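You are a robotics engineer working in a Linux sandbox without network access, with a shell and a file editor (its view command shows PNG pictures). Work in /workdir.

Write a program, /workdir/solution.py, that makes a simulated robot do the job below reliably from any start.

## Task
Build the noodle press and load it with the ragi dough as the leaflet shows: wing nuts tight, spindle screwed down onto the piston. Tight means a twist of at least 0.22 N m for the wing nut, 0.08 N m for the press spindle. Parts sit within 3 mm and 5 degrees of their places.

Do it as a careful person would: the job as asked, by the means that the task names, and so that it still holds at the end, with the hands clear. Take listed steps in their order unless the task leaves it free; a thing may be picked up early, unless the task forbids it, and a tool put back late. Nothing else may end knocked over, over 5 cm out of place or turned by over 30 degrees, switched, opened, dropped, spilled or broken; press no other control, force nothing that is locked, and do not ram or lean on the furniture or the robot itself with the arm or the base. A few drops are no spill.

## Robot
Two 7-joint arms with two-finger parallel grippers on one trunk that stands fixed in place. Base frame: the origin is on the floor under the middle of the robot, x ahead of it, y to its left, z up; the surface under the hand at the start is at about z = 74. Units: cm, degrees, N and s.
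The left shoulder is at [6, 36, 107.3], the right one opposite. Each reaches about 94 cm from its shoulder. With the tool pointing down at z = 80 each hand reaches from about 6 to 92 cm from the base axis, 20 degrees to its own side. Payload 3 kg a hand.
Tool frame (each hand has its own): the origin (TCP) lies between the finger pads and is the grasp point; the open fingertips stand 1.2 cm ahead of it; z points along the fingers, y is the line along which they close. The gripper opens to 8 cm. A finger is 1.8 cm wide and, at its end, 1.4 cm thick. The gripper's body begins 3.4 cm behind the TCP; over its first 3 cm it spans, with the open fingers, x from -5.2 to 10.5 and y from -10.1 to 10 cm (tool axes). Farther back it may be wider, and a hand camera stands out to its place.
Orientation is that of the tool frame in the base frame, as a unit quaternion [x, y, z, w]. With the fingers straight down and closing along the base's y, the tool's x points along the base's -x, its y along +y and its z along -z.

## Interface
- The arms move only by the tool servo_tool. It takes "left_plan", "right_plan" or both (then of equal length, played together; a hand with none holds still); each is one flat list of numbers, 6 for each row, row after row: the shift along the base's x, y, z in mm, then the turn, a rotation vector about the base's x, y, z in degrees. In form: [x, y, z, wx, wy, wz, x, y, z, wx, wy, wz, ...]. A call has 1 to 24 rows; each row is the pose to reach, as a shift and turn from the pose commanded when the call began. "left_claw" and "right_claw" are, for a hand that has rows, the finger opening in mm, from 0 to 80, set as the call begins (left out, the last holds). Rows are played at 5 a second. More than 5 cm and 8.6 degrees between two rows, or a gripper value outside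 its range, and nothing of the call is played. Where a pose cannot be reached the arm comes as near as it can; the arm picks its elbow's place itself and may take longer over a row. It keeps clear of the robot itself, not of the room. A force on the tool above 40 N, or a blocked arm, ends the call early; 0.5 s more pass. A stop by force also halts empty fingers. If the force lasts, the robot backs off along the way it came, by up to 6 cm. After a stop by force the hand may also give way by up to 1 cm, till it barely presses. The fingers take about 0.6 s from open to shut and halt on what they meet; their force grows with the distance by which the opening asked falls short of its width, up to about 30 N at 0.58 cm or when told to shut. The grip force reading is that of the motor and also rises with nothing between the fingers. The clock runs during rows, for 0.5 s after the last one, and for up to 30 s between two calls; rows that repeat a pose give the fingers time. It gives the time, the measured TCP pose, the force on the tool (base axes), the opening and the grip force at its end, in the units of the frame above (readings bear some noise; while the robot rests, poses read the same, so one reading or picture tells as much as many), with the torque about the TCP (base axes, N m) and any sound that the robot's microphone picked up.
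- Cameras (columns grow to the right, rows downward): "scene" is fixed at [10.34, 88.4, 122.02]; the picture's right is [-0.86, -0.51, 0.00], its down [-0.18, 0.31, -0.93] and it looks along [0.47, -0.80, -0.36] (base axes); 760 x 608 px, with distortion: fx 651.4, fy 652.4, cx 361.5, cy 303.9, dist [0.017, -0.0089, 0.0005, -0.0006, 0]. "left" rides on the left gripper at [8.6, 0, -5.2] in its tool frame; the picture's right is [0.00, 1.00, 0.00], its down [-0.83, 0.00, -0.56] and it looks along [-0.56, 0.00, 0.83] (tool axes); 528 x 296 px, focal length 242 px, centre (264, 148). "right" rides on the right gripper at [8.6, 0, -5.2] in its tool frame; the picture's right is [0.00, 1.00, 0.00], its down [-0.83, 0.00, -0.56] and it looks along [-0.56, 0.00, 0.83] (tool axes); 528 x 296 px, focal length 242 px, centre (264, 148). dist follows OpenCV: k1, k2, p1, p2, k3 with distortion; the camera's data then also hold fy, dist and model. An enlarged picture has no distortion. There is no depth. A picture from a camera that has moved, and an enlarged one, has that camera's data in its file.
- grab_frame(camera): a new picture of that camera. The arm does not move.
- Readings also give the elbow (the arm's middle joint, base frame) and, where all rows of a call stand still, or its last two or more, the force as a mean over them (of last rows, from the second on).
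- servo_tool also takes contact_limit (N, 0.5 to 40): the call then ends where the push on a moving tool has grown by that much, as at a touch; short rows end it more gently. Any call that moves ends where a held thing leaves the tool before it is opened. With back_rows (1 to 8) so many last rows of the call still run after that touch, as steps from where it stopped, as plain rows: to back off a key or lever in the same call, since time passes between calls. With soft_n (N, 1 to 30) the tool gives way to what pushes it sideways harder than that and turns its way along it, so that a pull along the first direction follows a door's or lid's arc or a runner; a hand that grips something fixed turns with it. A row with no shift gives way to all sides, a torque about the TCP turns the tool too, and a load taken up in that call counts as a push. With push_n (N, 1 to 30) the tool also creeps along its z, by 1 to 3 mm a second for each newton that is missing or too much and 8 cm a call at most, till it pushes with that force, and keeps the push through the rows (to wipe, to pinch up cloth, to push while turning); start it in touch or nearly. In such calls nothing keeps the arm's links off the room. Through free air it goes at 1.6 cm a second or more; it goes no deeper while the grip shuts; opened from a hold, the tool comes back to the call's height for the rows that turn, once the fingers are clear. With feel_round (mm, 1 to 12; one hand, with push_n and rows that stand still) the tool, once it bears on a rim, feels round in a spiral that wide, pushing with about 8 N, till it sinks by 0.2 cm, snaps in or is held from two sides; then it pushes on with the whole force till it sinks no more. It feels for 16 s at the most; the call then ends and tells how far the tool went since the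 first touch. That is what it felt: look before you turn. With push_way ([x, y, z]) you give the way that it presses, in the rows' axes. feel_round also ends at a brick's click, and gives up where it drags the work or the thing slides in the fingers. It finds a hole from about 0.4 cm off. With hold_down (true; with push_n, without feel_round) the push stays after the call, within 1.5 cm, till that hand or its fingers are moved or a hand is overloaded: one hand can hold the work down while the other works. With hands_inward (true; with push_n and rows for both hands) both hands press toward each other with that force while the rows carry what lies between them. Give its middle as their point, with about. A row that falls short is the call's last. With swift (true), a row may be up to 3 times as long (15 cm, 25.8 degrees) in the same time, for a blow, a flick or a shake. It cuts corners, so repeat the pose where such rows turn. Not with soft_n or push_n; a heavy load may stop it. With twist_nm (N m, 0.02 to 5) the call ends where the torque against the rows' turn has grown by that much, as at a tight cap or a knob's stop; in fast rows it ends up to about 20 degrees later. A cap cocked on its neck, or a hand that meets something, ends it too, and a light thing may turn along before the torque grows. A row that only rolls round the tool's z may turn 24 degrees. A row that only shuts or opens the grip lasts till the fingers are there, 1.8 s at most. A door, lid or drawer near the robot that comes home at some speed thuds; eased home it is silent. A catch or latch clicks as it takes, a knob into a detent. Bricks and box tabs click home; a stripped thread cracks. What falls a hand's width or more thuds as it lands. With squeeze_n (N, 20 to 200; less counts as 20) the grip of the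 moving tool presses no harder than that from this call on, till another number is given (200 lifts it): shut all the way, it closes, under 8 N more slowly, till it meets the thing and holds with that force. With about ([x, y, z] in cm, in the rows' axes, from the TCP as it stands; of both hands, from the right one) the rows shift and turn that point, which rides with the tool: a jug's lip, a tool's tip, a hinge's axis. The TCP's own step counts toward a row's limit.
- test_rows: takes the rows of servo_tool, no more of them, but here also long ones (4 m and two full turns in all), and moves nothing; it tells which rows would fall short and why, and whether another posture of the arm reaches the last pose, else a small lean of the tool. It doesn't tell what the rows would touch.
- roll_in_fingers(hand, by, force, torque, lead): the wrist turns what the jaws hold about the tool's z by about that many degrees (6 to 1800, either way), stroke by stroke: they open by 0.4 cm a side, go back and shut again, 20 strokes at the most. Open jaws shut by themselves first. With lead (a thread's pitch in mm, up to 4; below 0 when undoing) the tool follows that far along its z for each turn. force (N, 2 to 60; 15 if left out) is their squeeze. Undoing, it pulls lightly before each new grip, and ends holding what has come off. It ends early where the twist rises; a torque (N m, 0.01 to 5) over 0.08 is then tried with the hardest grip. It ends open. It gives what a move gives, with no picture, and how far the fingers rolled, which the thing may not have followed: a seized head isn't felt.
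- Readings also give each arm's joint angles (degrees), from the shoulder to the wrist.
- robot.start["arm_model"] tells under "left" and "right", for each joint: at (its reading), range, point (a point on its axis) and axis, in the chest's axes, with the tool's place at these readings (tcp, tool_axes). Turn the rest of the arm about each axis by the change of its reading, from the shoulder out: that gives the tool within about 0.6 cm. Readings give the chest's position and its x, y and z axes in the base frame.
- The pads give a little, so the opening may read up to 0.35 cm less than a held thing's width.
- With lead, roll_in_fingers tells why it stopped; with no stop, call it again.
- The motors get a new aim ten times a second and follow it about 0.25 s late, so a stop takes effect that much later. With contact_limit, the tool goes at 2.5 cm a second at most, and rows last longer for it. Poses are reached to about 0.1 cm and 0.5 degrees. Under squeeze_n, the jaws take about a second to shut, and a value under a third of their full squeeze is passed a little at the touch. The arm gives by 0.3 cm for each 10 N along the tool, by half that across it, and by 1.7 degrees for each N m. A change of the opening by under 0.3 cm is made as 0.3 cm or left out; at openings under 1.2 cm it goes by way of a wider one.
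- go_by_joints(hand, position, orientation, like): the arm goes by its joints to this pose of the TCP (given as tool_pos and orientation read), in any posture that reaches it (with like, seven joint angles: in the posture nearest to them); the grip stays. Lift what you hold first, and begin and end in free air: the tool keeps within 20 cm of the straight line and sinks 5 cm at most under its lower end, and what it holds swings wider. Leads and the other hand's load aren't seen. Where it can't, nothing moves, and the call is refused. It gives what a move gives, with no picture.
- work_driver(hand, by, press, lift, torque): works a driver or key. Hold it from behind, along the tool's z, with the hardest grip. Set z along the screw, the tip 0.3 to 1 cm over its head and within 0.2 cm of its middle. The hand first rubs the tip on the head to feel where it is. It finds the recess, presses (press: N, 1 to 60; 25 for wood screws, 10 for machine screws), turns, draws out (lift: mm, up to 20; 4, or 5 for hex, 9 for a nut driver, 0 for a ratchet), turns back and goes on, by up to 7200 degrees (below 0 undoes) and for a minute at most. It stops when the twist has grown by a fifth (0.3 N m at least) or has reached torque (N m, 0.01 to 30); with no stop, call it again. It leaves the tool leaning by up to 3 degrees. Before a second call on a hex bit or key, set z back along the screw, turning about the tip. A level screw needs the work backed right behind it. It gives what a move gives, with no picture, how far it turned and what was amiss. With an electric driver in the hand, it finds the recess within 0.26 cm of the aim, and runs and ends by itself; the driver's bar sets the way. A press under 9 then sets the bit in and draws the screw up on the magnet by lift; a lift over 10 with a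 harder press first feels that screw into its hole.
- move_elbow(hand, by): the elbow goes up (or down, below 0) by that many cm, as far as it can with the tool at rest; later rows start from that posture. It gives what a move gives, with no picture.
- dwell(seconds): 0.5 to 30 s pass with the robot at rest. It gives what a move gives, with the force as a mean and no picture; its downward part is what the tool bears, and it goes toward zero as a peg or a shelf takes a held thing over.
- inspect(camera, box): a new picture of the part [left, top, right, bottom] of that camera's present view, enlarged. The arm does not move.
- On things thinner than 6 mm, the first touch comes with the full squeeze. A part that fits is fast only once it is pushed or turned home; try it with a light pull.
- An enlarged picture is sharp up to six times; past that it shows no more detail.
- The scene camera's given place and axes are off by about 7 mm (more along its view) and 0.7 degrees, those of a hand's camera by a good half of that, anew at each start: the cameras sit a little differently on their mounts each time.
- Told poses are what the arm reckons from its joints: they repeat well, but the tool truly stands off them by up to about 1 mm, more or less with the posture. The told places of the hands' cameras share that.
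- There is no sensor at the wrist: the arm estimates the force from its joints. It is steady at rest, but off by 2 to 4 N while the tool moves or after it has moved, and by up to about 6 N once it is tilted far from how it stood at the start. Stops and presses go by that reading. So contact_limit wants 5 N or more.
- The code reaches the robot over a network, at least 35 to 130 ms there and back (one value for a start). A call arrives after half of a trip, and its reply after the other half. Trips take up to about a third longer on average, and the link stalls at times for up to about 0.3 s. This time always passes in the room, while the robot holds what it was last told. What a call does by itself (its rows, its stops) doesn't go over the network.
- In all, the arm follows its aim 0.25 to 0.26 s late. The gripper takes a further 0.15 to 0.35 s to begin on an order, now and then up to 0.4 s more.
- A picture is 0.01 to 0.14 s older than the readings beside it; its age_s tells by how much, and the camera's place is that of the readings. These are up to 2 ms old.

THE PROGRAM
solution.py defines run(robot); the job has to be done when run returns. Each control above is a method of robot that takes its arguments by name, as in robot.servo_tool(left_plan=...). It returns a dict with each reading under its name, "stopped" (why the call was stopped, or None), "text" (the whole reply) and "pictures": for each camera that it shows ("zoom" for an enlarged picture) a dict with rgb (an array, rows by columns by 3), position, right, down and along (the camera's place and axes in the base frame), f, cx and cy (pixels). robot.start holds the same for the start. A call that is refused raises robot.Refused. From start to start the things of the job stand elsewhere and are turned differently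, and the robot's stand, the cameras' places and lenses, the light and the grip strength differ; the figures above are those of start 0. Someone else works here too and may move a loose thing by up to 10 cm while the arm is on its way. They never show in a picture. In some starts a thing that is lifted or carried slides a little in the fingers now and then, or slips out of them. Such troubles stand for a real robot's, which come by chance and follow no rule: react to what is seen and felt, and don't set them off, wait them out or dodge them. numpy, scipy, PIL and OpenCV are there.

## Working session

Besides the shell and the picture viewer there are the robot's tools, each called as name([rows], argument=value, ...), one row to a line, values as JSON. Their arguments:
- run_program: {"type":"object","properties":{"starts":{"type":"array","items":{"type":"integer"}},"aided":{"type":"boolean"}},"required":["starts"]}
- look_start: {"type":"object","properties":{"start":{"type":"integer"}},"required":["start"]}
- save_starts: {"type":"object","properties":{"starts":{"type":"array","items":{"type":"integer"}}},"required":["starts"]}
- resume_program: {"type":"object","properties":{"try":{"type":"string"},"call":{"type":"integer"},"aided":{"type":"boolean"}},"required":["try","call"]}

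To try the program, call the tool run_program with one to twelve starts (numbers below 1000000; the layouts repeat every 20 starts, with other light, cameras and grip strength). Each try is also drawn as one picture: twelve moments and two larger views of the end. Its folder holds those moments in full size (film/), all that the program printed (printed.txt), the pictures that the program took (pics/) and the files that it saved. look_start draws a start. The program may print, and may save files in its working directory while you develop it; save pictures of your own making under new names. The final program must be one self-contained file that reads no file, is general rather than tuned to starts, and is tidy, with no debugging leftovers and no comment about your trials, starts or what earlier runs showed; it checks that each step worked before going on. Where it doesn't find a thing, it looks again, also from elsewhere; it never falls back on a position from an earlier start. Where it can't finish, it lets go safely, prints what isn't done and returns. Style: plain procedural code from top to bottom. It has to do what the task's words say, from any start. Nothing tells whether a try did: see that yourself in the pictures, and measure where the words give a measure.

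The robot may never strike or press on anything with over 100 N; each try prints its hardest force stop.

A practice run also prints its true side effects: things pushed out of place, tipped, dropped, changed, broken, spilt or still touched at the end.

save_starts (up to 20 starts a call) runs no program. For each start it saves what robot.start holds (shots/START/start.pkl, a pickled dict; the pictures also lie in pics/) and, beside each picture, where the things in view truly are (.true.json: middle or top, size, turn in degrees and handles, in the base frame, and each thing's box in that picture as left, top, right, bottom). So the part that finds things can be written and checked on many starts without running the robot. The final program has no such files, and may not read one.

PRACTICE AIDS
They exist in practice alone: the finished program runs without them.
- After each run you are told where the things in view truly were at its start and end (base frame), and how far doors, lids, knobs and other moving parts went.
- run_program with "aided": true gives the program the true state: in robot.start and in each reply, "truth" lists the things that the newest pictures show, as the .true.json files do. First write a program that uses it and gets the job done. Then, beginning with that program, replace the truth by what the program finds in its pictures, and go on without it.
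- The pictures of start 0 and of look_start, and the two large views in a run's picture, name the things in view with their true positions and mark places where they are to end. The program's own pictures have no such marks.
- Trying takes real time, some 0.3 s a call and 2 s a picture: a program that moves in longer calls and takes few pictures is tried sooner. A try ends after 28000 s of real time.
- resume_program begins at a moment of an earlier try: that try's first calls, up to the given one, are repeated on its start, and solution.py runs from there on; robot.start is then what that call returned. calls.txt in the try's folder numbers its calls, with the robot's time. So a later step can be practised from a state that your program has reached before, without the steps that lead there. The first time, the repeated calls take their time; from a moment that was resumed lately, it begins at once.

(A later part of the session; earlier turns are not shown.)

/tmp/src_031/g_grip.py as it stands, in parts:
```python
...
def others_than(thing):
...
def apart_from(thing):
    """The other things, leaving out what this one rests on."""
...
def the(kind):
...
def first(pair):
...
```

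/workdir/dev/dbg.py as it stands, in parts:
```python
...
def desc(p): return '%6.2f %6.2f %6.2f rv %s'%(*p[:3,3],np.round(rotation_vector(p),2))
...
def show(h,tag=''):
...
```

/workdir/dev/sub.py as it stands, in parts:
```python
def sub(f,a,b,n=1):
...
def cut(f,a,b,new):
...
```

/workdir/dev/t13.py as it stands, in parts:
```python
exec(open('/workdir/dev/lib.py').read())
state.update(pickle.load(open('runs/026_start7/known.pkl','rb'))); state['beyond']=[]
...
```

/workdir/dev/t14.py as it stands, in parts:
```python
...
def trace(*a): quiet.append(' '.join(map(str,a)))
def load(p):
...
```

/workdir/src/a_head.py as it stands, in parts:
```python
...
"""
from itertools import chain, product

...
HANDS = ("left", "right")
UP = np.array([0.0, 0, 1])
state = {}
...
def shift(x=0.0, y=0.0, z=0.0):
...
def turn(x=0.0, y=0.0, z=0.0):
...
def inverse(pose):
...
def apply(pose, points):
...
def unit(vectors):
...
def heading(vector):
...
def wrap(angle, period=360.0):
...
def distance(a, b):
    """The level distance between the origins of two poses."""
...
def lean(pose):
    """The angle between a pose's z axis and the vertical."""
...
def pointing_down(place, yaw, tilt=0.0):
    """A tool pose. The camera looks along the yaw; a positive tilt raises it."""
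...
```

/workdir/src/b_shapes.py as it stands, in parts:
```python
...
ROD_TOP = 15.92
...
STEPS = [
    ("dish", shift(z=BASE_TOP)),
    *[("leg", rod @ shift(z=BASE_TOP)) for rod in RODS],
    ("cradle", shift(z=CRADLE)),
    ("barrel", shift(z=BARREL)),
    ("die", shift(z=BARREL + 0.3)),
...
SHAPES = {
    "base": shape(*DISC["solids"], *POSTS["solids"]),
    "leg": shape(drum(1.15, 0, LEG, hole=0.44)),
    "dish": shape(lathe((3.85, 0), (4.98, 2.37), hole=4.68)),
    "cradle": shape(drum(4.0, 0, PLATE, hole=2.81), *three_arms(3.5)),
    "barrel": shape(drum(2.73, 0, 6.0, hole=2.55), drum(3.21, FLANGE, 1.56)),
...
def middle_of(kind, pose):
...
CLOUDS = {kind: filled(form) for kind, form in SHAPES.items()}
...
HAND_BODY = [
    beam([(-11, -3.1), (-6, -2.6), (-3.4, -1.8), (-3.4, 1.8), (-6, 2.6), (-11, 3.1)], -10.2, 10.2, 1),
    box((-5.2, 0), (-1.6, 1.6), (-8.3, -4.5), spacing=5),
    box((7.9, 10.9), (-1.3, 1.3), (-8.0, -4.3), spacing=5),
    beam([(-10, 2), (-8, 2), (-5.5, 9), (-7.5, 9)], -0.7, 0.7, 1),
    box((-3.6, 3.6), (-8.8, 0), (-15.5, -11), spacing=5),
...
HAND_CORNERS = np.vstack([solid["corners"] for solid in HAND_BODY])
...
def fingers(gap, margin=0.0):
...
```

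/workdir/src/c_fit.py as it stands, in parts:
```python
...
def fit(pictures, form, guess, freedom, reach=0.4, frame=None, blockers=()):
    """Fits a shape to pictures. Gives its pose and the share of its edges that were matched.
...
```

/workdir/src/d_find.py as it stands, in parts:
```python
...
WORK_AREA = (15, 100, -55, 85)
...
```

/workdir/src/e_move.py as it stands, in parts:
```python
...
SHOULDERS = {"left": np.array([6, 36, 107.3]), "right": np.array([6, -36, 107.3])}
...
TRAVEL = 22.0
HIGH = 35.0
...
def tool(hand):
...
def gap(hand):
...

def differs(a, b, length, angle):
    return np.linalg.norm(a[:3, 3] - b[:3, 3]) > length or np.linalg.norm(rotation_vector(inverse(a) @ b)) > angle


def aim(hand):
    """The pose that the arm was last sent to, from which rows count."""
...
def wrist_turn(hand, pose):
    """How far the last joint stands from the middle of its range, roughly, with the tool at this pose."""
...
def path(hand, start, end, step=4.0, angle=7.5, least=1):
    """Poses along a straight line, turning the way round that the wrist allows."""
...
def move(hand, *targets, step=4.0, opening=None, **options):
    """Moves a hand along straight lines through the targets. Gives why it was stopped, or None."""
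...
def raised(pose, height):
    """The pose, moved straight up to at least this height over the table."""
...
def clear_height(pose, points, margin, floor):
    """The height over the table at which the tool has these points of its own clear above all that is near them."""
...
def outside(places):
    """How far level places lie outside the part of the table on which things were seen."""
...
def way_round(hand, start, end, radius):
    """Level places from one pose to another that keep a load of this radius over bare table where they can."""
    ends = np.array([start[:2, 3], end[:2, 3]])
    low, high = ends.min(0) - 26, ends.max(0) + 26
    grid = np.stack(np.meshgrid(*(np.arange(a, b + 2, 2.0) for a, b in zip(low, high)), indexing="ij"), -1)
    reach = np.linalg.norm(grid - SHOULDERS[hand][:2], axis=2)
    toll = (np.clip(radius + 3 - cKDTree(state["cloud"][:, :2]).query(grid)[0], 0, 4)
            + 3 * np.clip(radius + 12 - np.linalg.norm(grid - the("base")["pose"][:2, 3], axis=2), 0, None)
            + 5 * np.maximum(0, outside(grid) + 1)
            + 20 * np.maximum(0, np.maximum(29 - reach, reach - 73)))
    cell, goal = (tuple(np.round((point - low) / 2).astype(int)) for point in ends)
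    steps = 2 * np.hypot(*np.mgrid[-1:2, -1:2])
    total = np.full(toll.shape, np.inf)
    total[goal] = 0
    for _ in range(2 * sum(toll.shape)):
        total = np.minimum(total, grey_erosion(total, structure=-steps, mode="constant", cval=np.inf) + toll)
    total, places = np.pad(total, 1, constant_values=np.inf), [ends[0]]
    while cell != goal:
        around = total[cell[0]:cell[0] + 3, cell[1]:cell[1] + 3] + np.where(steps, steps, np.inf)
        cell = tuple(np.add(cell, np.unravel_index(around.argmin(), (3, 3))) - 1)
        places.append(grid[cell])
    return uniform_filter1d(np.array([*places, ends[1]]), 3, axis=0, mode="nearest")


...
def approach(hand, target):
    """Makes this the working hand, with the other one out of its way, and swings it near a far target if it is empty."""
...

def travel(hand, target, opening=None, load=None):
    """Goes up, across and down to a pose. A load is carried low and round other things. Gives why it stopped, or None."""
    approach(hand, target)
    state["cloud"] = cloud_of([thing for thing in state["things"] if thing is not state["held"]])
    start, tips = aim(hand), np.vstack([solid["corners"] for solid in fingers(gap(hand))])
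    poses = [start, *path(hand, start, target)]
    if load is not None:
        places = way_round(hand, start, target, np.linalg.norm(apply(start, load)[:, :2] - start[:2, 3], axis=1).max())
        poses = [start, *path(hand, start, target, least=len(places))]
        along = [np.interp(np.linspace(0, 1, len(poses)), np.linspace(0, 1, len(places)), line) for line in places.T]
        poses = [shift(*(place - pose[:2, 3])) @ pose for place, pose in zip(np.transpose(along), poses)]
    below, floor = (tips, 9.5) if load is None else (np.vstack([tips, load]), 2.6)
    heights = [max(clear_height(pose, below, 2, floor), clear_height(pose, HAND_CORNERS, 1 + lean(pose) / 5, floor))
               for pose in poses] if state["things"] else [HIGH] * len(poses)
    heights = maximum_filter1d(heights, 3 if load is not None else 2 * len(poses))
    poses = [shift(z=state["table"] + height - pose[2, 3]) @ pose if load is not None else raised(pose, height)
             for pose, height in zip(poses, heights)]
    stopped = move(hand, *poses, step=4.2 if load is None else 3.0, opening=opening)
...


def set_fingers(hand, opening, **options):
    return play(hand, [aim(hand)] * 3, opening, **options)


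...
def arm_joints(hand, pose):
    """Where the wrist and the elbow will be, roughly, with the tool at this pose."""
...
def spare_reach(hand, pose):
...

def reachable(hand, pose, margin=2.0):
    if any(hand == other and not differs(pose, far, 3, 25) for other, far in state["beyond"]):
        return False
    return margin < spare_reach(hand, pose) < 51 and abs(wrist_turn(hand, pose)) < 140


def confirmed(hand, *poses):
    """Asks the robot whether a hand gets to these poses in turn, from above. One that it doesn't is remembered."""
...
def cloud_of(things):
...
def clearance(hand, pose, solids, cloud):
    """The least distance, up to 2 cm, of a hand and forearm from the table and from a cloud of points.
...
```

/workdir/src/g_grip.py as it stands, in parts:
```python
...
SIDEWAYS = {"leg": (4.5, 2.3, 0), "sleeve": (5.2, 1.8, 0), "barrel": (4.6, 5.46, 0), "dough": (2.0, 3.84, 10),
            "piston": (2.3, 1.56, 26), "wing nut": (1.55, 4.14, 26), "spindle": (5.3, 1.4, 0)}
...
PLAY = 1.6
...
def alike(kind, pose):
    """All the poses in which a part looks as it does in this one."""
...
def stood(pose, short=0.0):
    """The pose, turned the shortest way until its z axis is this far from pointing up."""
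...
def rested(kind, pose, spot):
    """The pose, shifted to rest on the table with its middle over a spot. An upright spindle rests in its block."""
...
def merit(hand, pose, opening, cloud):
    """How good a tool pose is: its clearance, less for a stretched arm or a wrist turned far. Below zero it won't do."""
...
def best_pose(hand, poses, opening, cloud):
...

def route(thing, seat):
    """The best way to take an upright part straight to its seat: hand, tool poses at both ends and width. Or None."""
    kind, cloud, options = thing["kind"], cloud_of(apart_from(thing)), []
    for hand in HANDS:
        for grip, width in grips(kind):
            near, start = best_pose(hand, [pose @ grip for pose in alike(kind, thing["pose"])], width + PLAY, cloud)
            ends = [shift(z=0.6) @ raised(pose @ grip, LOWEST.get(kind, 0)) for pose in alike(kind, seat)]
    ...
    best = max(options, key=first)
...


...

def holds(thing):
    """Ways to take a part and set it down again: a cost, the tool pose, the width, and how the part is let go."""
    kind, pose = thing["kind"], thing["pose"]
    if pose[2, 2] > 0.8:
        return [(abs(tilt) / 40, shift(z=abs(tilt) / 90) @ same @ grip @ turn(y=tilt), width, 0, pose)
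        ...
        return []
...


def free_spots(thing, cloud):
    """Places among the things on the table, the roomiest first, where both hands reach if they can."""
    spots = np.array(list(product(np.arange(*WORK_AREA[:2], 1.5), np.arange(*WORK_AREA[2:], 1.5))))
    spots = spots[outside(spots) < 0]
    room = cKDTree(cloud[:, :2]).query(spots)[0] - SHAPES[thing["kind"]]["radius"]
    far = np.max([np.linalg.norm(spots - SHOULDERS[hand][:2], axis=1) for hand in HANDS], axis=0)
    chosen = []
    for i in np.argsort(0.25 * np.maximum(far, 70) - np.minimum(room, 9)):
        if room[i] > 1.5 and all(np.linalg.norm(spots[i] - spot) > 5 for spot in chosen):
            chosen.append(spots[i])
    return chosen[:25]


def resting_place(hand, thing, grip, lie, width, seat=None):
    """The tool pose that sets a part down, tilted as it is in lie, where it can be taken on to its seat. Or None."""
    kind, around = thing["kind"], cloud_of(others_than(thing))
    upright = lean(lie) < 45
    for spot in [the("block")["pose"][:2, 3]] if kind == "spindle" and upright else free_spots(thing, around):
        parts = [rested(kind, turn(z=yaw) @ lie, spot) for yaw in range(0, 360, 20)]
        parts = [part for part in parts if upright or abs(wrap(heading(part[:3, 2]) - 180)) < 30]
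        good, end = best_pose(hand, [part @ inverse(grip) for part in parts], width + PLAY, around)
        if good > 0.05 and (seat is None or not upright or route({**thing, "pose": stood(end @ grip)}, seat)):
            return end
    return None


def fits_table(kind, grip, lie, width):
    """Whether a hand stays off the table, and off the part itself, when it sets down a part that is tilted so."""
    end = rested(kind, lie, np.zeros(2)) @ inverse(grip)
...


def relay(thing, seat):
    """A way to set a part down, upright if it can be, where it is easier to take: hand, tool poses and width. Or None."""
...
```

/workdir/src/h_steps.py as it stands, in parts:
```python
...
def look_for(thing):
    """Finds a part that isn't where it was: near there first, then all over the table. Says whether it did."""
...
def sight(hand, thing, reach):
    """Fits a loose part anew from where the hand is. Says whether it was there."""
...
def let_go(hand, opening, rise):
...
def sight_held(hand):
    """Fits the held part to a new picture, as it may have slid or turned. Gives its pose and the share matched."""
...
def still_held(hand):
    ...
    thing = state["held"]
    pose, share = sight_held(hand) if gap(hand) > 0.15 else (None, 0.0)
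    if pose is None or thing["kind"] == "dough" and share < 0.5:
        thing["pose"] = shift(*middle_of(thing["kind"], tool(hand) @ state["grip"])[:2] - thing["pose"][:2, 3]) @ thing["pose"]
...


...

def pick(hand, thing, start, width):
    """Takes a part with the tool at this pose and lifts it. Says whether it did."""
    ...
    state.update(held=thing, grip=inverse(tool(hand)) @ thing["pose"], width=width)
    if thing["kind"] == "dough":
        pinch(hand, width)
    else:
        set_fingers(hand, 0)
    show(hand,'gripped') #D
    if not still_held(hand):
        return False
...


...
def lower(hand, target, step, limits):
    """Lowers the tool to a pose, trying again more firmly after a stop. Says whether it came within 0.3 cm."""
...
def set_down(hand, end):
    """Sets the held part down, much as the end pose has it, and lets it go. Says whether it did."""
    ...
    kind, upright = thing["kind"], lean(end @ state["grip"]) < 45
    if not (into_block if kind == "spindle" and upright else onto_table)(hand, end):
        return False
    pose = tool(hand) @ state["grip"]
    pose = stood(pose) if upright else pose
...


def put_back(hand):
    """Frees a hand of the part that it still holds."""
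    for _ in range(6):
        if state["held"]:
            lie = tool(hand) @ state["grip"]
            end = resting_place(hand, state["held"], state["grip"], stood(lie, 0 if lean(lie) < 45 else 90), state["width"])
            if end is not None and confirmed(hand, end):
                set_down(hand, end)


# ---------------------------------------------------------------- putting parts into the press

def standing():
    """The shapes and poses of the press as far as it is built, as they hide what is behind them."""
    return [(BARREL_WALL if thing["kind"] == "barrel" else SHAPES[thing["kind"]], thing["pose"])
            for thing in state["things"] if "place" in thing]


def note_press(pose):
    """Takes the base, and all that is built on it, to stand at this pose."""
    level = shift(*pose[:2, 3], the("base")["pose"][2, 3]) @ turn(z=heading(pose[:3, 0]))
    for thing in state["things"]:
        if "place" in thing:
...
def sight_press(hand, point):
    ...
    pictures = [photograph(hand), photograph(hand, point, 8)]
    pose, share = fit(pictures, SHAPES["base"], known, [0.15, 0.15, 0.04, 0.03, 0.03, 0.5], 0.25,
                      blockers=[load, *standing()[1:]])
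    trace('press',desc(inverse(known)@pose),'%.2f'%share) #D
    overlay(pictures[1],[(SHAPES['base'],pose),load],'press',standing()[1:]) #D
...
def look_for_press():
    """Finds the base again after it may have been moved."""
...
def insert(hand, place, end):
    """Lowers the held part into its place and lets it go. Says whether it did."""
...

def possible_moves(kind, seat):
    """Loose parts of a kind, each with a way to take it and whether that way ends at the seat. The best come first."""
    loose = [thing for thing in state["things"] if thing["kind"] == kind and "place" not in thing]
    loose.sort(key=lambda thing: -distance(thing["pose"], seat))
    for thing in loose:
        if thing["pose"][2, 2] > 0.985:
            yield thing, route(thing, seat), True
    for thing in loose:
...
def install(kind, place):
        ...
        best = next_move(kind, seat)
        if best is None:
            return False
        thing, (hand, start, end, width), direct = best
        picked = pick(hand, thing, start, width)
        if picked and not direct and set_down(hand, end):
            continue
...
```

View /tmp/m1.png

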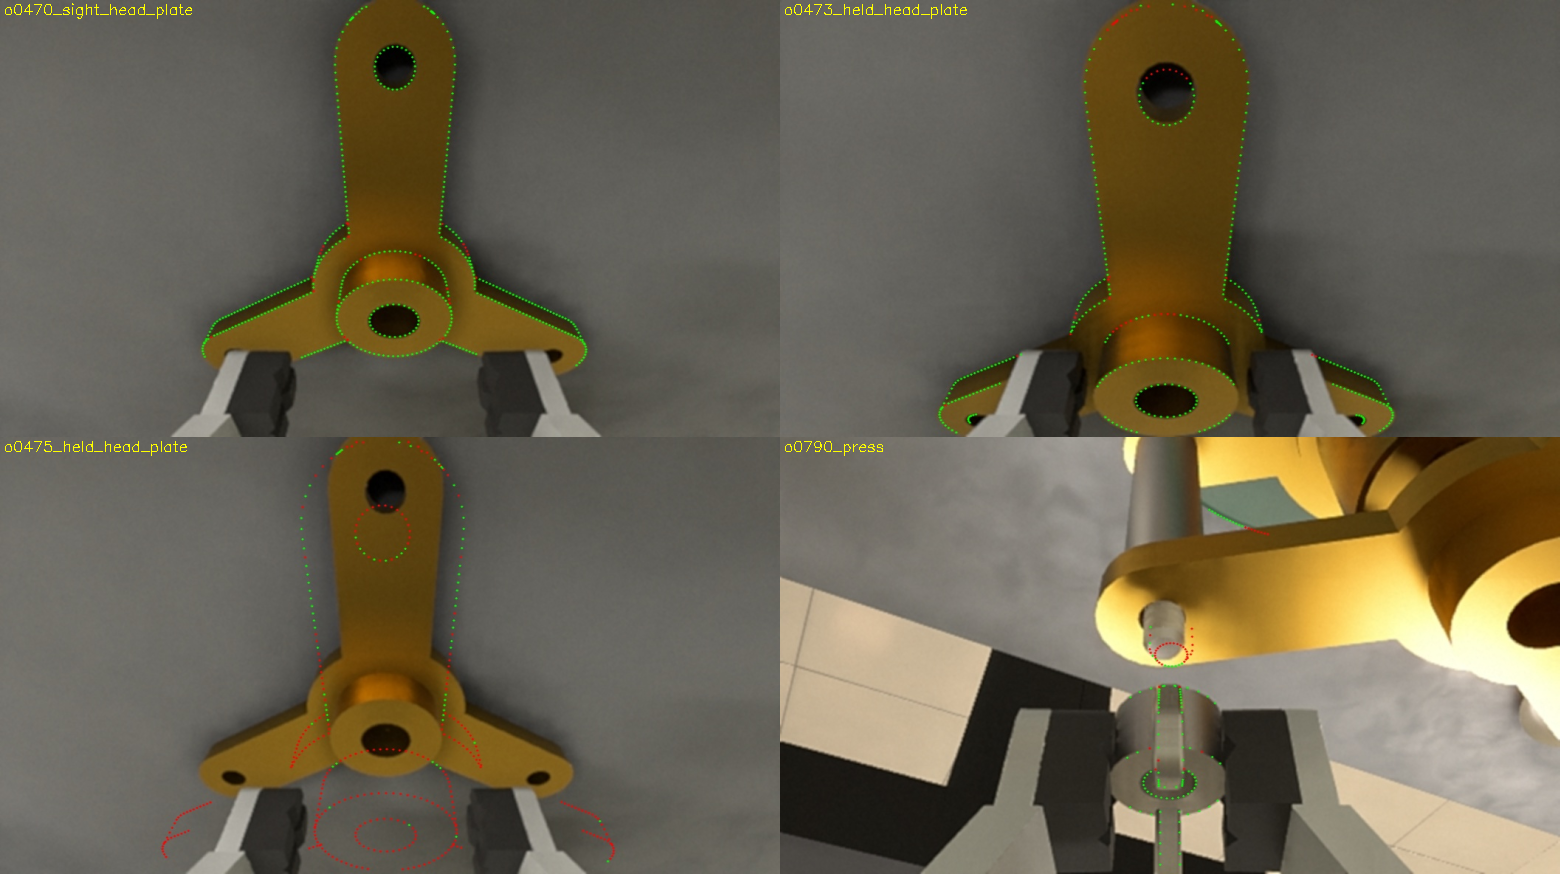

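```bash
cd /workdir && cp -r src /tmp/src_before_drag && python - <<'E'
import sys; sys.path.insert(0,'/workdir/dev')
from sub import *
# wrist bend
sub('e_move.py','''def reachable(hand, pose, margin=2.0):''','''def wrist_bend(hand, pose):
    """How far the last joint but one bends the tool down from the forearm, roughly, with the tool at this pose."""
    across = unit(np.cross(UP, pose[:3, 3] - SHOULDERS[hand]))
    line = pose[:3, 3] - 20.7 * pose[:3, 2] + 8.8 * np.cross(across, pose[:3, 2]) - SHOULDERS[hand]
    length = np.linalg.norm(line)
    forearm = np.arccos(min(1.0, (length ** 2 + 39.3 ** 2 - 32.7 ** 2) / (2 * length * 39.3)))
    return np.degrees(np.arctan2(np.cross(line, pose[:3, 2]) @ across, line @ pose[:3, 2]) - forearm) - 12


def reachable(hand, pose, margin=2.0):''')
sub('e_move.py','return margin < spare_reach(hand, pose) < 51 and abs(wrist_turn(hand, pose)) < 140',
 'return margin < spare_reach(hand, pose) < 51 and abs(wrist_turn(hand, pose)) < 140 and wrist_bend(hand, pose) > -24')
# low carry
cut('e_move.py','def travel(hand','def set_fingers','''def low_way(hand, target, load):
    """Tool poses that take a load toward a target round other things, and no higher than it takes to clear them."""
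    start, solids = aim(hand), HAND_BODY + fingers(gap(hand))
    places = way_round(hand, start, target, np.linalg.norm(apply(start, load)[:, :2] - start[:2, 3], axis=1).max())
    poses = [start, *path(hand, start, target, least=len(places))]
    along = [np.interp(np.linspace(0, 1, len(poses)), np.linspace(0, 1, len(places)), line) for line in places.T]
    poses = [shift(*(place - pose[:3, 3])) @ pose for place, pose in zip(np.c_[*along, [state["table"]] * len(poses)], poses)]
    heights = [clear_height(pose, np.vstack([tips(hand), load]), 2, 2.6) for pose in poses]
    for i, pose in enumerate(poses):
        while heights[i] < TRAVEL and clearance(hand, shift(z=heights[i]) @ pose, solids, state["cloud"]) < 1.5:
            heights[i] += 1.5
    return [shift(z=height) @ pose for pose, height in zip(poses, maximum_filter1d(heights, 3))]


def high_way(hand, target):
    """Tool poses that take an empty hand straight toward a target, above all that is on the way."""
    poses = [aim(hand), *path(hand, aim(hand), target)]
    height = max(max(clear_height(pose, tips(hand), 2, 9.5), clear_height(pose, HAND_CORNERS, 1 + lean(pose) / 5, 9.5))
                 for pose in poses) if state["things"] else HIGH
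    return [raised(pose, height) for pose in poses]


def travel(hand, target, opening=None, load=None):
    """Goes up, across and down to a pose. Gives why it stopped, or None."""
    approach(hand, target)
    state["cloud"] = cloud_of([thing for thing in state["things"] if thing is not state["held"]])
    poses = high_way(hand, target) if load is None else low_way(hand, target, load)
    if load is not None: trace('way',' '.join('%.0f'%(p[2,3]-state['table']) for p in poses)) #D
    stopped = move(hand, *poses, step=4.2 if load is None else 3.0, opening=opening)
    if abs(state["reading"][hand + "_joint angles"][2]) > 45: trace('elbow',state["reading"][hand + "_joint angles"],state["reading"][hand + "_elbow"],arm_joints(hand, aim(hand))[1]) #D
    return move(hand, target, step=3.0) if stopped in (None, "out of reach") else stopped


''')
sub('e_move.py','''def differs(a, b, length''','''def tips(hand):
    return np.vstack([solid["corners"] for solid in fingers(gap(hand))])


def differs(a, b, length''')
sub('e_move.py','+ 5 * np.maximum(0, outside(grid) + 1)','+ np.maximum(0, outside(grid) + 4) ** 2 / 2')
# spots
cut('g_grip.py','def free_spots','def resting_place','''def free_spots(thing, cloud):
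    """Places on the table, the best first: roomy, far from its edge, near the thing and in easy reach of the press's arm."""
    spots = np.array(list(product(np.arange(*WORK_AREA[:2], 1.5), np.arange(*WORK_AREA[2:], 1.5))))
    spots = spots[outside(spots) < 0]
    room = cKDTree(cloud[:, :2]).query(spots)[0] - SHAPES[thing["kind"]]["radius"]
    reach = np.linalg.norm(spots - SHOULDERS[HANDS[int(the("base")["pose"][1, 3] < 0)]][:2], axis=1)
    cost = (0.3 * np.maximum(np.abs(reach - 56), 14) + 0.15 * np.linalg.norm(spots - thing["pose"][:2, 3], axis=1)
            - np.minimum(np.minimum(room, 9), 4 - outside(spots)))
    chosen = []
    for i in np.argsort(cost):
        if room[i] > 1.5 and all(np.linalg.norm(spots[i] - spot) > 5 for spot in chosen):
            chosen.append(spots[i])
    return chosen[:30]


''')
s=open('/workdir/src/g_grip.py').read().rstrip('\n')+'''


def way_out(thing):
    """A way to draw a part to a roomier spot under the shut fingertips: hand, tool pose on it and shift. Or None."""
    points, around = apply(thing["pose"], CLOUDS[thing["kind"]]), cloud_of(others_than(thing))
    top, nearest = points[points[:, 2] > points[:, 2].max() - 0.15].mean(0), cKDTree(around).query
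    poses = [pointing_down(top, yaw, tilt) @ shift(0.8 * np.sign(tilt), 0, -1.2)
             for yaw, tilt in product(range(0, 360, 15), (0, 12, -12, 24, -24, 36, 48))]
    starts = [(merit(hand, pose, 0, around) * (1 - lean(pose) / 70), hand, pose) for hand in HANDS for pose in poses]
    starts = [start[1:] for start in sorted(starts, key=first, reverse=True)[:16] if start[0] > 0]
    for spot in free_spots(thing, around):
        offset = np.r_[spot - top[:2], 0]
        steps = [offset * t for t in np.linspace(0, 1, 2 + int(np.linalg.norm(offset) / 2))]
        gaps = [nearest(points + step)[0].min() for step in steps]
        if 4 < np.linalg.norm(offset) < 30 and min(gaps[1:]) > min(gaps[0], 0.8):
            for hand, pose in starts:
                if all(merit(hand, shift(*step) @ pose, 0, around) > 0 for step in steps):
                    return hand, pose, offset
    return None


'''
open('/workdir/src/g_grip.py','w').write(s)
# pick
cut('h_steps.py','def pick(hand','    if thing["kind"] == "dough":\n        pinch','''def come_near(hand, thing, start, opening):
    """Brings the fingers just over a part, sighting it on the way. Gives the start pose, moved with it, or None."""
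    grip = inverse(start) @ thing["pose"]
    travel(hand, shift(z=7) @ start, opening=opening)
    if not sight(hand, thing, 0.9):
        return None
    move(hand, shift(z=2.5) @ thing["pose"] @ inverse(grip), step=2, contact_limit=12)
    return thing["pose"] @ inverse(grip) if sight(hand, thing, 0.3) else None


def draw_out(thing):
    """Draws a part that no grip fits over the table to a roomier spot. Says whether there was a way to try."""
    plan = None if thing["kind"] == "dough" else way_out(thing)
    if plan is None:
        return False
    hand, start, offset = plan
    trace('DRAG',hand,desc(start),'lean %.0f'%lean(start),offset) #D
    goal = come_near(hand, thing, start, 0) if confirmed(hand, start, shift(*offset) @ start) else None
    if goal is not None:
        move(hand, shift(z=0.5) @ goal, step=1, contact_limit=8)
        move(hand, shift(z=-0.8) @ goal, step=0.15, contact_limit=6)
        show(hand,'on it %.2f'%(tool(hand)[2,3]-goal[2,3])) #D
        move(hand, shift(*offset) @ aim(hand), step=1.5, push_n=7, push_way=[0, 0, -1])
        show(hand,'drawn') #D
        state["aim"][hand] = None
        move(hand, shift(z=5) @ aim(hand), step=2)
        thing["pose"] = shift(*offset) @ thing["pose"]
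    return look_for(thing)


def pick(hand, thing, start, width):
    """Takes a part with the tool at this pose and lifts it. Says whether it did."""
    goal = come_near(hand, thing, start, width + PLAY)
    if goal is None:
        return False
    lower(hand, goal, 0.5, (8, 12))
    if differs(tool(hand), goal, 0.3, 3):
        trace('short',desc(inverse(goal)@tool(hand)),state['reading'][hand+'_joint angles']) #D
        state["beyond"].append((hand, start))
        return False
    state.update(held=thing, grip=inverse(tool(hand)) @ thing["pose"], width=width)
''')
sub('h_steps.py','''    else:
        set_fingers(hand, 0)
    show(hand,'gripped')''','''    elif set_fingers(hand, 0):
        set_fingers(hand, 0)
    show(hand,'gripped')''')
sub('h_steps.py','''    pose, share = sight_held(hand) if gap(hand) > 0.15 else (None, 0.0)
''','''    felt = gap(hand) > 0.15 and (thing["kind"] == "dough" or state["reading"][hand + "_finger_force"] > 8)
    pose, share = sight_held(hand) if felt else (None, 0.0)
''')
sub('h_steps.py','''    if not (into_block if kind == "spindle" and upright else onto_table)(hand, end):
        return False''','''    if not (into_block if kind == "spindle" and upright else onto_table)(hand, end):
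        state["beyond"].append((hand, end))
        return False''')
cut('h_steps.py','def put_back','# ---------------------------------------------------------------- putting parts','''def put_back(hand):
    """Frees a hand of the part that it still holds: at a free spot if it can, else on what is under it."""
    thing = state["held"]
    shorts = {0, SIDEWAYS[thing["kind"]][2], 90} if thing["kind"] in SIDEWAYS else {0}
    for _ in range(6):
        now = tool(hand) @ state["grip"]
        lies = [stood(now, short) for short in sorted(shorts, key=lambda short: abs(short - lean(now)))]
        ends = (resting_place(hand, thing, state["grip"], lie, state["width"])
                for lie in lies if fits_table(thing["kind"], state["grip"], lie, state["width"]))
        end = next((end for end in ends if end is not None), None)
        if end is None:
            break
        if confirmed(hand, end):
            set_down(hand, end)
        if not state["held"]:
            return
    lower(hand, shift(z=state["table"] + 1.3 - aim(hand)[2, 3]) @ aim(hand), 0.6, (6,))
    thing["pose"] = tool(hand) @ state["grip"]
    let_go(hand, state["width"] + PLAY, 5)


''')
sub('h_steps.py','''    pose, share = fit(pictures, SHAPES["base"], known, [0.15, 0.15, 0.04, 0.03, 0.03, 0.5], 0.25,
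                      blockers=[load, *standing()[1:]])
''','''    pose, share = known, 0.0
    for x, y in ((0, 0), (0.2, 0), (-0.2, 0), (0, 0.2), (0, -0.2)):
        if share < 0.75:
            other = fit(pictures, SHAPES["base"], shift(x, y) @ known, [0.15, 0.15, 0.04, 0.03, 0.03, 0.5], 0.25,
                        blockers=[load, *standing()[1:]])
            pose, share = max((pose, share), other, key=share_of)
''')
sub('h_steps.py','''def possible_moves(kind, seat):
    """Loose parts of a kind, each with a way to take it and whether that way ends at the seat. The best come first."""
    loose = [thing for thing in state["things"] if thing["kind"] == kind and "place" not in thing]
    loose.sort(key=lambda thing: -distance(thing["pose"], seat))
''','''def loose_parts(kind):
    return [thing for thing in state["things"] if thing["kind"] == kind and "place" not in thing]


def possible_moves(kind, seat):
    """Loose parts of a kind, each with a way to take it and whether that way ends at the seat. The best come first."""
    loose = sorted(loose_parts(kind), key=lambda thing: -distance(thing["pose"], seat))
''')
sub('h_steps.py','''        if best is None:
            return False
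        thing, (hand''','''        if best is None:
            if any(map(draw_out, loose_parts(kind))):
                continue
            return False
        thing, (hand''')
sub('h_steps.py','''            put_back(hand)
            if state["held"]:
                return False
            look_for_press()''','''            put_back(hand)
            look_for_press()''')
sub('h_steps.py','''    if state["held"]:
        lower(state["working"], shift(z=-ROD_TOP) @ aim(state["working"]), 0.6, (6,))
        let_go(state["working"], state["width"] + PLAY, 5)
''','')
E
python --version; cat > dev/t21.py <<'E'
exec(open('dev/t14.py').read().split("if __name__")[0])
def chain2(kind,seat):
    log=[]
    for n in range(5):
        best=next((it for it in possible_moves(kind,seat) if it[1]),None)
        if best is None:
            for th in loose_parts(kind):
                p=way_out(th)
                if p: 
                    th['pose']=shift(*p[2])@th['pose']; log.append('drag %s tilt %.0f %s'%(p[0][0],lean(p[1]),p[2][:2].round())); break
            else: return None,log
            continue
        th,(hand,start,end,width),direct=best
        if direct: return n,log+[hand[0]]
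        grip=inverse(start)@th['pose']; pose=end@grip
        log.append('%s %s w%.1f %.0fcm'%(hand[0],'up' if lean(pose)<45 else 'lie',width,distance(start,end)))
        pose=stood(pose) if lean(pose)<45 else pose
        th['pose']=rested(kind,pose,middle_of(kind,pose)[:2])
    return None,log
if __name__=='__main__':
  for run_,i in (('041_start11',14),('041_start6',14),('041_start10',13),('041_start18',14),('041_start14',14)):
    load(f'runs/{run_}/s{i}.pkl'); t=time.time()
    print(run_,chain2('wing nut',the('base')['pose']@STEPS[i+1][1]),'%.1fs'%(time.time()-t))
E
python dev/t21.py
```

```text
Python 3.13.15
041_start11 (None, ['drag l tilt 0 [-4.  7.]', 'l lie w1.4 0cm', 'l lie w4.1 0cm', 'l lie w4.1 0cm', 'l lie w4.1 0cm']) 6.5s
041_start6 (None, ['drag l tilt 12 [-4.  6.]', 'drag l tilt 0 [ 1. -6.]', 'drag l tilt 12 [-1.  5.]', 'drag l tilt 0 [ 1. -5.]', 'drag l tilt 12 [-2.  5.]']) 6.1s
041_start10 (1, ['r up w4.1 23cm', 'r']) 0.5s
041_start18 (2, ['l lie w4.1 12cm', 'r up w4.1 5cm', 'l']) 1.6s
041_start14 (1, ['r up w4.1 6cm', 'r']) 0.7s
```

```bash
cd /workdir && python - <<'E'
import sys; sys.path.insert(0,'/workdir/dev')
from sub import *
sub('g_grip.py','''def route(thing, seat):''','''def route(kind, place, seat, cloud):''')
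sub('g_grip.py','''    kind, cloud, options = thing["kind"], cloud_of(apart_from(thing)), []
    for hand in HANDS:''','''    options = []
    for hand in HANDS:''')
sub('g_grip.py','for pose in alike(kind, thing["pose"])], width + PLAY','for pose in alike(kind, place)], width + PLAY')
sub('g_grip.py','def holds(thing):','def holds(kind, pose):')
sub('g_grip.py','''    kind, pose = thing["kind"], thing["pose"]
    if pose[2, 2] > 0.8:''','''    if pose[2, 2] > 0.8:''')
cut('g_grip.py','def resting_place','def fits_table','''def resting_place(hand, thing, grip, lie, width, seat=None):
    """The tool pose that sets a part down, tilted as it is in lie, where it can be taken on to its seat. Or None."""
    kind, around = thing["kind"], cloud_of(others_than(thing))
    upright = lean(lie) < 45
    for spot in [the("block")["pose"][:2, 3]] if kind == "spindle" and upright else free_spots(thing, around):
        parts = [rested(kind, turn(z=yaw) @ lie, spot) for yaw in range(0, 360, 20)]
        parts = [part for part in parts if upright or abs(wrap(heading(part[:3, 2]) - 180)) < 30]
        good, end = best_pose(hand, [part @ inverse(grip) for part in parts], width + PLAY, around)
        if good > 0.05 and (seat is None or (route(kind, stood(end @ grip), seat, around) if upright
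                                             else any(takes(kind, end @ grip, around, 45, 0.4)))):
            return end
    return None


''')
cut('g_grip.py','def relay(thing','def way_out','''def takes(kind, pose, cloud, flattest=90, least=0.0):
    """The holds on a part that a hand has room for: a cost, hand, tool pose, width, grip and how the part is let go."""
    for cost, start, width, short, part in sorted(holds(kind, pose), key=first):
        grip, lie = inverse(start) @ part, stood(part, short)
        cost += max(0.0, lean(lie @ inverse(grip)) - 55) / 100
        for hand in HANDS if short <= flattest and fits_table(kind, grip, lie, width) else ():
            good = merit(hand, start, width + PLAY, cloud)
            if good > least:
                yield cost - min(good, 0.6) + (hand != state["working"]) / 100, hand, start, width, grip, lie


def relay(thing, seat):
    """A way to set a part down, upright if it can be, where it is easier to take: hand, tool poses and width. Or None."""
    options = islice(takes(thing["kind"], thing["pose"], cloud_of(apart_from(thing))), 40)
    for cost, hand, start, width, grip, lie in sorted(options, key=first):
        end = resting_place(hand, thing, grip, lie, width, seat)
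        if end is not None:
            trace('relay',thing["kind"],hand,'cost %.2f lean %.0f tool %.0f>%.0f width %.1f'%(cost,lean(lie),lean(start),lean(end),width),start[:3,3],end[:3,3]) #D
            thing["pose"] = start @ grip
            return hand, start, end, width
    return None


''')
s=open('/workdir/src/g_grip.py').read()
s=s[:s.index('def way_out')]+'''def way_out(thing):
    """A way to draw a part, under the shut fingertips, to where it can be taken: hand, tool pose and shift. Or None."""
    kind, around = thing["kind"], cloud_of(others_than(thing))
    points, nearest = apply(thing["pose"], CLOUDS[kind]), cKDTree(around).query
    top = points[points[:, 2] > points[:, 2].max() - 0.15].mean(0)
    poses = [pointing_down(top, yaw, tilt) @ shift(0.8 * np.sign(tilt), 0, -1.2)
             for yaw, tilt in product(range(0, 360, 15), (0, 12, -12, 24, -24, 36, 48))]
    starts = [(merit(hand, pose, 0, around) * (1 - lean(pose) / 70), hand, pose) for hand in HANDS for pose in poses]
    starts = [start[1:] for start in sorted(starts, key=first, reverse=True)[:30] if start[0] > 0]
    offsets = [turn(z=way)[:3, 0] * length for way in range(0, 360, 15) for length in (4, 7, 10, 14, 19)]
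    offsets = [offset for offset in offsets if outside((top + offset)[:2]) < max(2, outside(top[:2]) - 3)]
    for offset in sorted(offsets, key=lambda offset: 0.3 * np.linalg.norm(offset) - nearest(top + offset)[0]):
        steps = [offset * t for t in np.linspace(0, 1, 2 + int(np.linalg.norm(offset) / 2))]
        gaps = [nearest(points + step)[0].min() for step in steps]
        for hand, pose in starts if min(gaps[1:]) > min(gaps[0], 0.8) else ():
            if all(merit(hand, shift(*step) @ pose, 0, around) > 0 for step in steps[::-1]):
                if any(takes(kind, shift(*offset) @ thing["pose"], around, 90, 0.4)):
                    return hand, pose, offset
                break
    return None


'''
open('/workdir/src/g_grip.py','w').write(s)
sub('h_steps.py','route(thing, seat), True','route(kind, thing["pose"], seat, cloud_of(apart_from(thing))), True')
sub('a_head.py','import chain, product','import chain, islice, product')
E
python dev/t21.py
```

```text
041_start11 (2, ['drag l tilt 0 [-3. 10.]', 'l up w4.1 31cm', 'l']) 12.7s
041_start6 (None, []) 11.6s
041_start10 (1, ['r up w4.1 23cm', 'r']) 0.5s
041_start18 (2, ['l lie w4.1 12cm', 'r up w4.1 0cm', 'r']) 1.6s
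041_start14 (1, ['r up w4.1 3cm', 'r']) 0.6s
```

```bash
cd /workdir && cat > dev/t22.py <<'E'
exec(open('dev/t21.py').read().split("if __name__")[0])
load('runs/041_start6/s14.pkl')
th=loose_parts('wing nut')[0]; around=cloud_of(others_than(th)); kind='wing nut'
print([(t['kind'],t['pose'][:2,3].round()) for t in state['things'] if 'place' not in t], outside(th['pose'][:2,3]))
for dx,dy in ((0,0),(-2,4),(-3,7),(-4,10),(-4,14),(-2,-7),(0,-14),(-3,-19),(0,-22)):
    pose=shift(dx,dy)@th['pose']
    r=[(round(c,2),h,round(w,1),round(lean(s))) for c,h,s,w,g,l in takes(kind,pose,around)]
    print(dx,dy,'%.1f'%outside(pose[:2,3]),r[:3])
for c,s,w,short,part in holds(kind,th['pose']):
    if short==90: print('%.2f'%c,w,round(lean(s)),fits_table(kind,inverse(s)@part,stood(part,short),w),end=' | ')
E
python dev/t22.py | cut -c1-900
```

```text
Traceback (most recent call last):
  File "/workdir/dev/t22.py", line 1, in <module>
    exec(open('dev/t21.py').read().split("if __name__")[0])
    ~~~~^^^^^^^^^^^^^^^^^^^^^^^^^^^^^^^^^^^^^^^^^^^^^^^^^^^
  File "<string>", line 1
    exec(open('dev/t14.py').read().split("
                                         ^
SyntaxError: unterminated string literal (detected at line 1)
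```

```bash
cd /workdir && wc -l src/*.py && cat build.sh && ls dev && cat dev/t21.py dev/t22.py
```

```text
   83 src/a_head.py
  203 src/b_shapes.py
  217 src/c_fit.py
  221 src/d_find.py
  322 src/e_move.py
   92 src/f_survey.py
  193 src/g_grip.py
  581 src/h_steps.py
 1912 total
#!/bin/bash
cd /workdir; cat src/*.py dev/dbg.py $1 > solution.py; python -c "compile(open('solution.py').read(),'s','exec')"
base0.py
cal1.py
cal2.npy
cal2.py
cal3.npy
cal3.py
cal4.npy
cal4.py
dbg.py
dims.py
drops.py
e1.py
e2.py
e3.py
fit0.py
leaf.py
lib.py
mo.py
mos.py
names.py
press_flat.txt
r1.py
s1.py
sub.py
sum.sh
t1.py
t10.py
t11.py
t12.py
t13.py
t14.py
t2.py
t20.py
t21.py
t22.py
t3.py
t4.py
t5.py
t6.py
t7.py
t8.py
t9.py
util.py
v1.py
v2.py
v3.py
x0.py
x1.py
x10.py
x11.py
x12.py
x13.py
x14.py
x15.py
x16.py
x17.py
x18.py
x19.py
x2.py
x3.py
x4.py
x5.py
x6.py
x7.py
x8.py
x9.py
exec(open('dev/t14.py').read().split("if __name__")[0])
def chain2(kind,seat):
    log=[]
    for n in range(5):
        best=next((it for it in possible_moves(kind,seat) if it[1]),None)
        if best is None:
            for th in loose_parts(kind):
                p=way_out(th)
                if p: 
                    th['pose']=shift(*p[2])@th['pose']; log.append('drag %s tilt %.0f %s'%(p[0][0],lean(p[1]),p[2][:2].round())); break
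            else: return None,log
            continue
        th,(hand,start,end,width),direct=best
        if direct: return n,log+[hand[0]]
        grip=inverse(start)@th['pose']; pose=end@grip
        log.append('%s %s w%.1f %.0fcm'%(hand[0],'up' if lean(pose)<45 else 'lie',width,distance(start,end)))
        pose=stood(pose) if lean(pose)<45 else pose
        th['pose']=rested(kind,pose,middle_of(kind,pose)[:2])
    return None,log
if __name__=='__main__':
  for run_,i in (('041_start11',14),('041_start6',14),('041_start10',13),('041_start18',14),('041_start14',14)):
    load(f'runs/{run_}/s{i}.pkl'); t=time.time()
    print(run_,chain2('wing nut',the('base')['pose']@STEPS[i+1][1]),'%.1fs'%(time.time()-t))
exec(open('dev/t21.py').read().split("if __name__")[0])
load('runs/041_start6/s14.pkl')
th=loose_parts('wing nut')[0]; around=cloud_of(others_than(th)); kind='wing nut'
print([(t['kind'],t['pose'][:2,3].round()) for t in state['things'] if 'place' not in t], outside(th['pose'][:2,3]))
for dx,dy in ((0,0),(-2,4),(-3,7),(-4,10),(-4,14),(-2,-7),(0,-14),(-3,-19),(0,-22)):
    pose=shift(dx,dy)@th['pose']
    r=[(round(c,2),h,round(w,1),round(lean(s))) for c,h,s,w,g,l in takes(kind,pose,around)]
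    print(dx,dy,'%.1f'%outside(pose[:2,3]),r[:3])
for c,s,w,short,part in holds(kind,th['pose']):
    if short==90: print('%.2f'%c,w,round(lean(s)),fits_table(kind,inverse(s)@part,stood(part,short),w),end=' | ')
```

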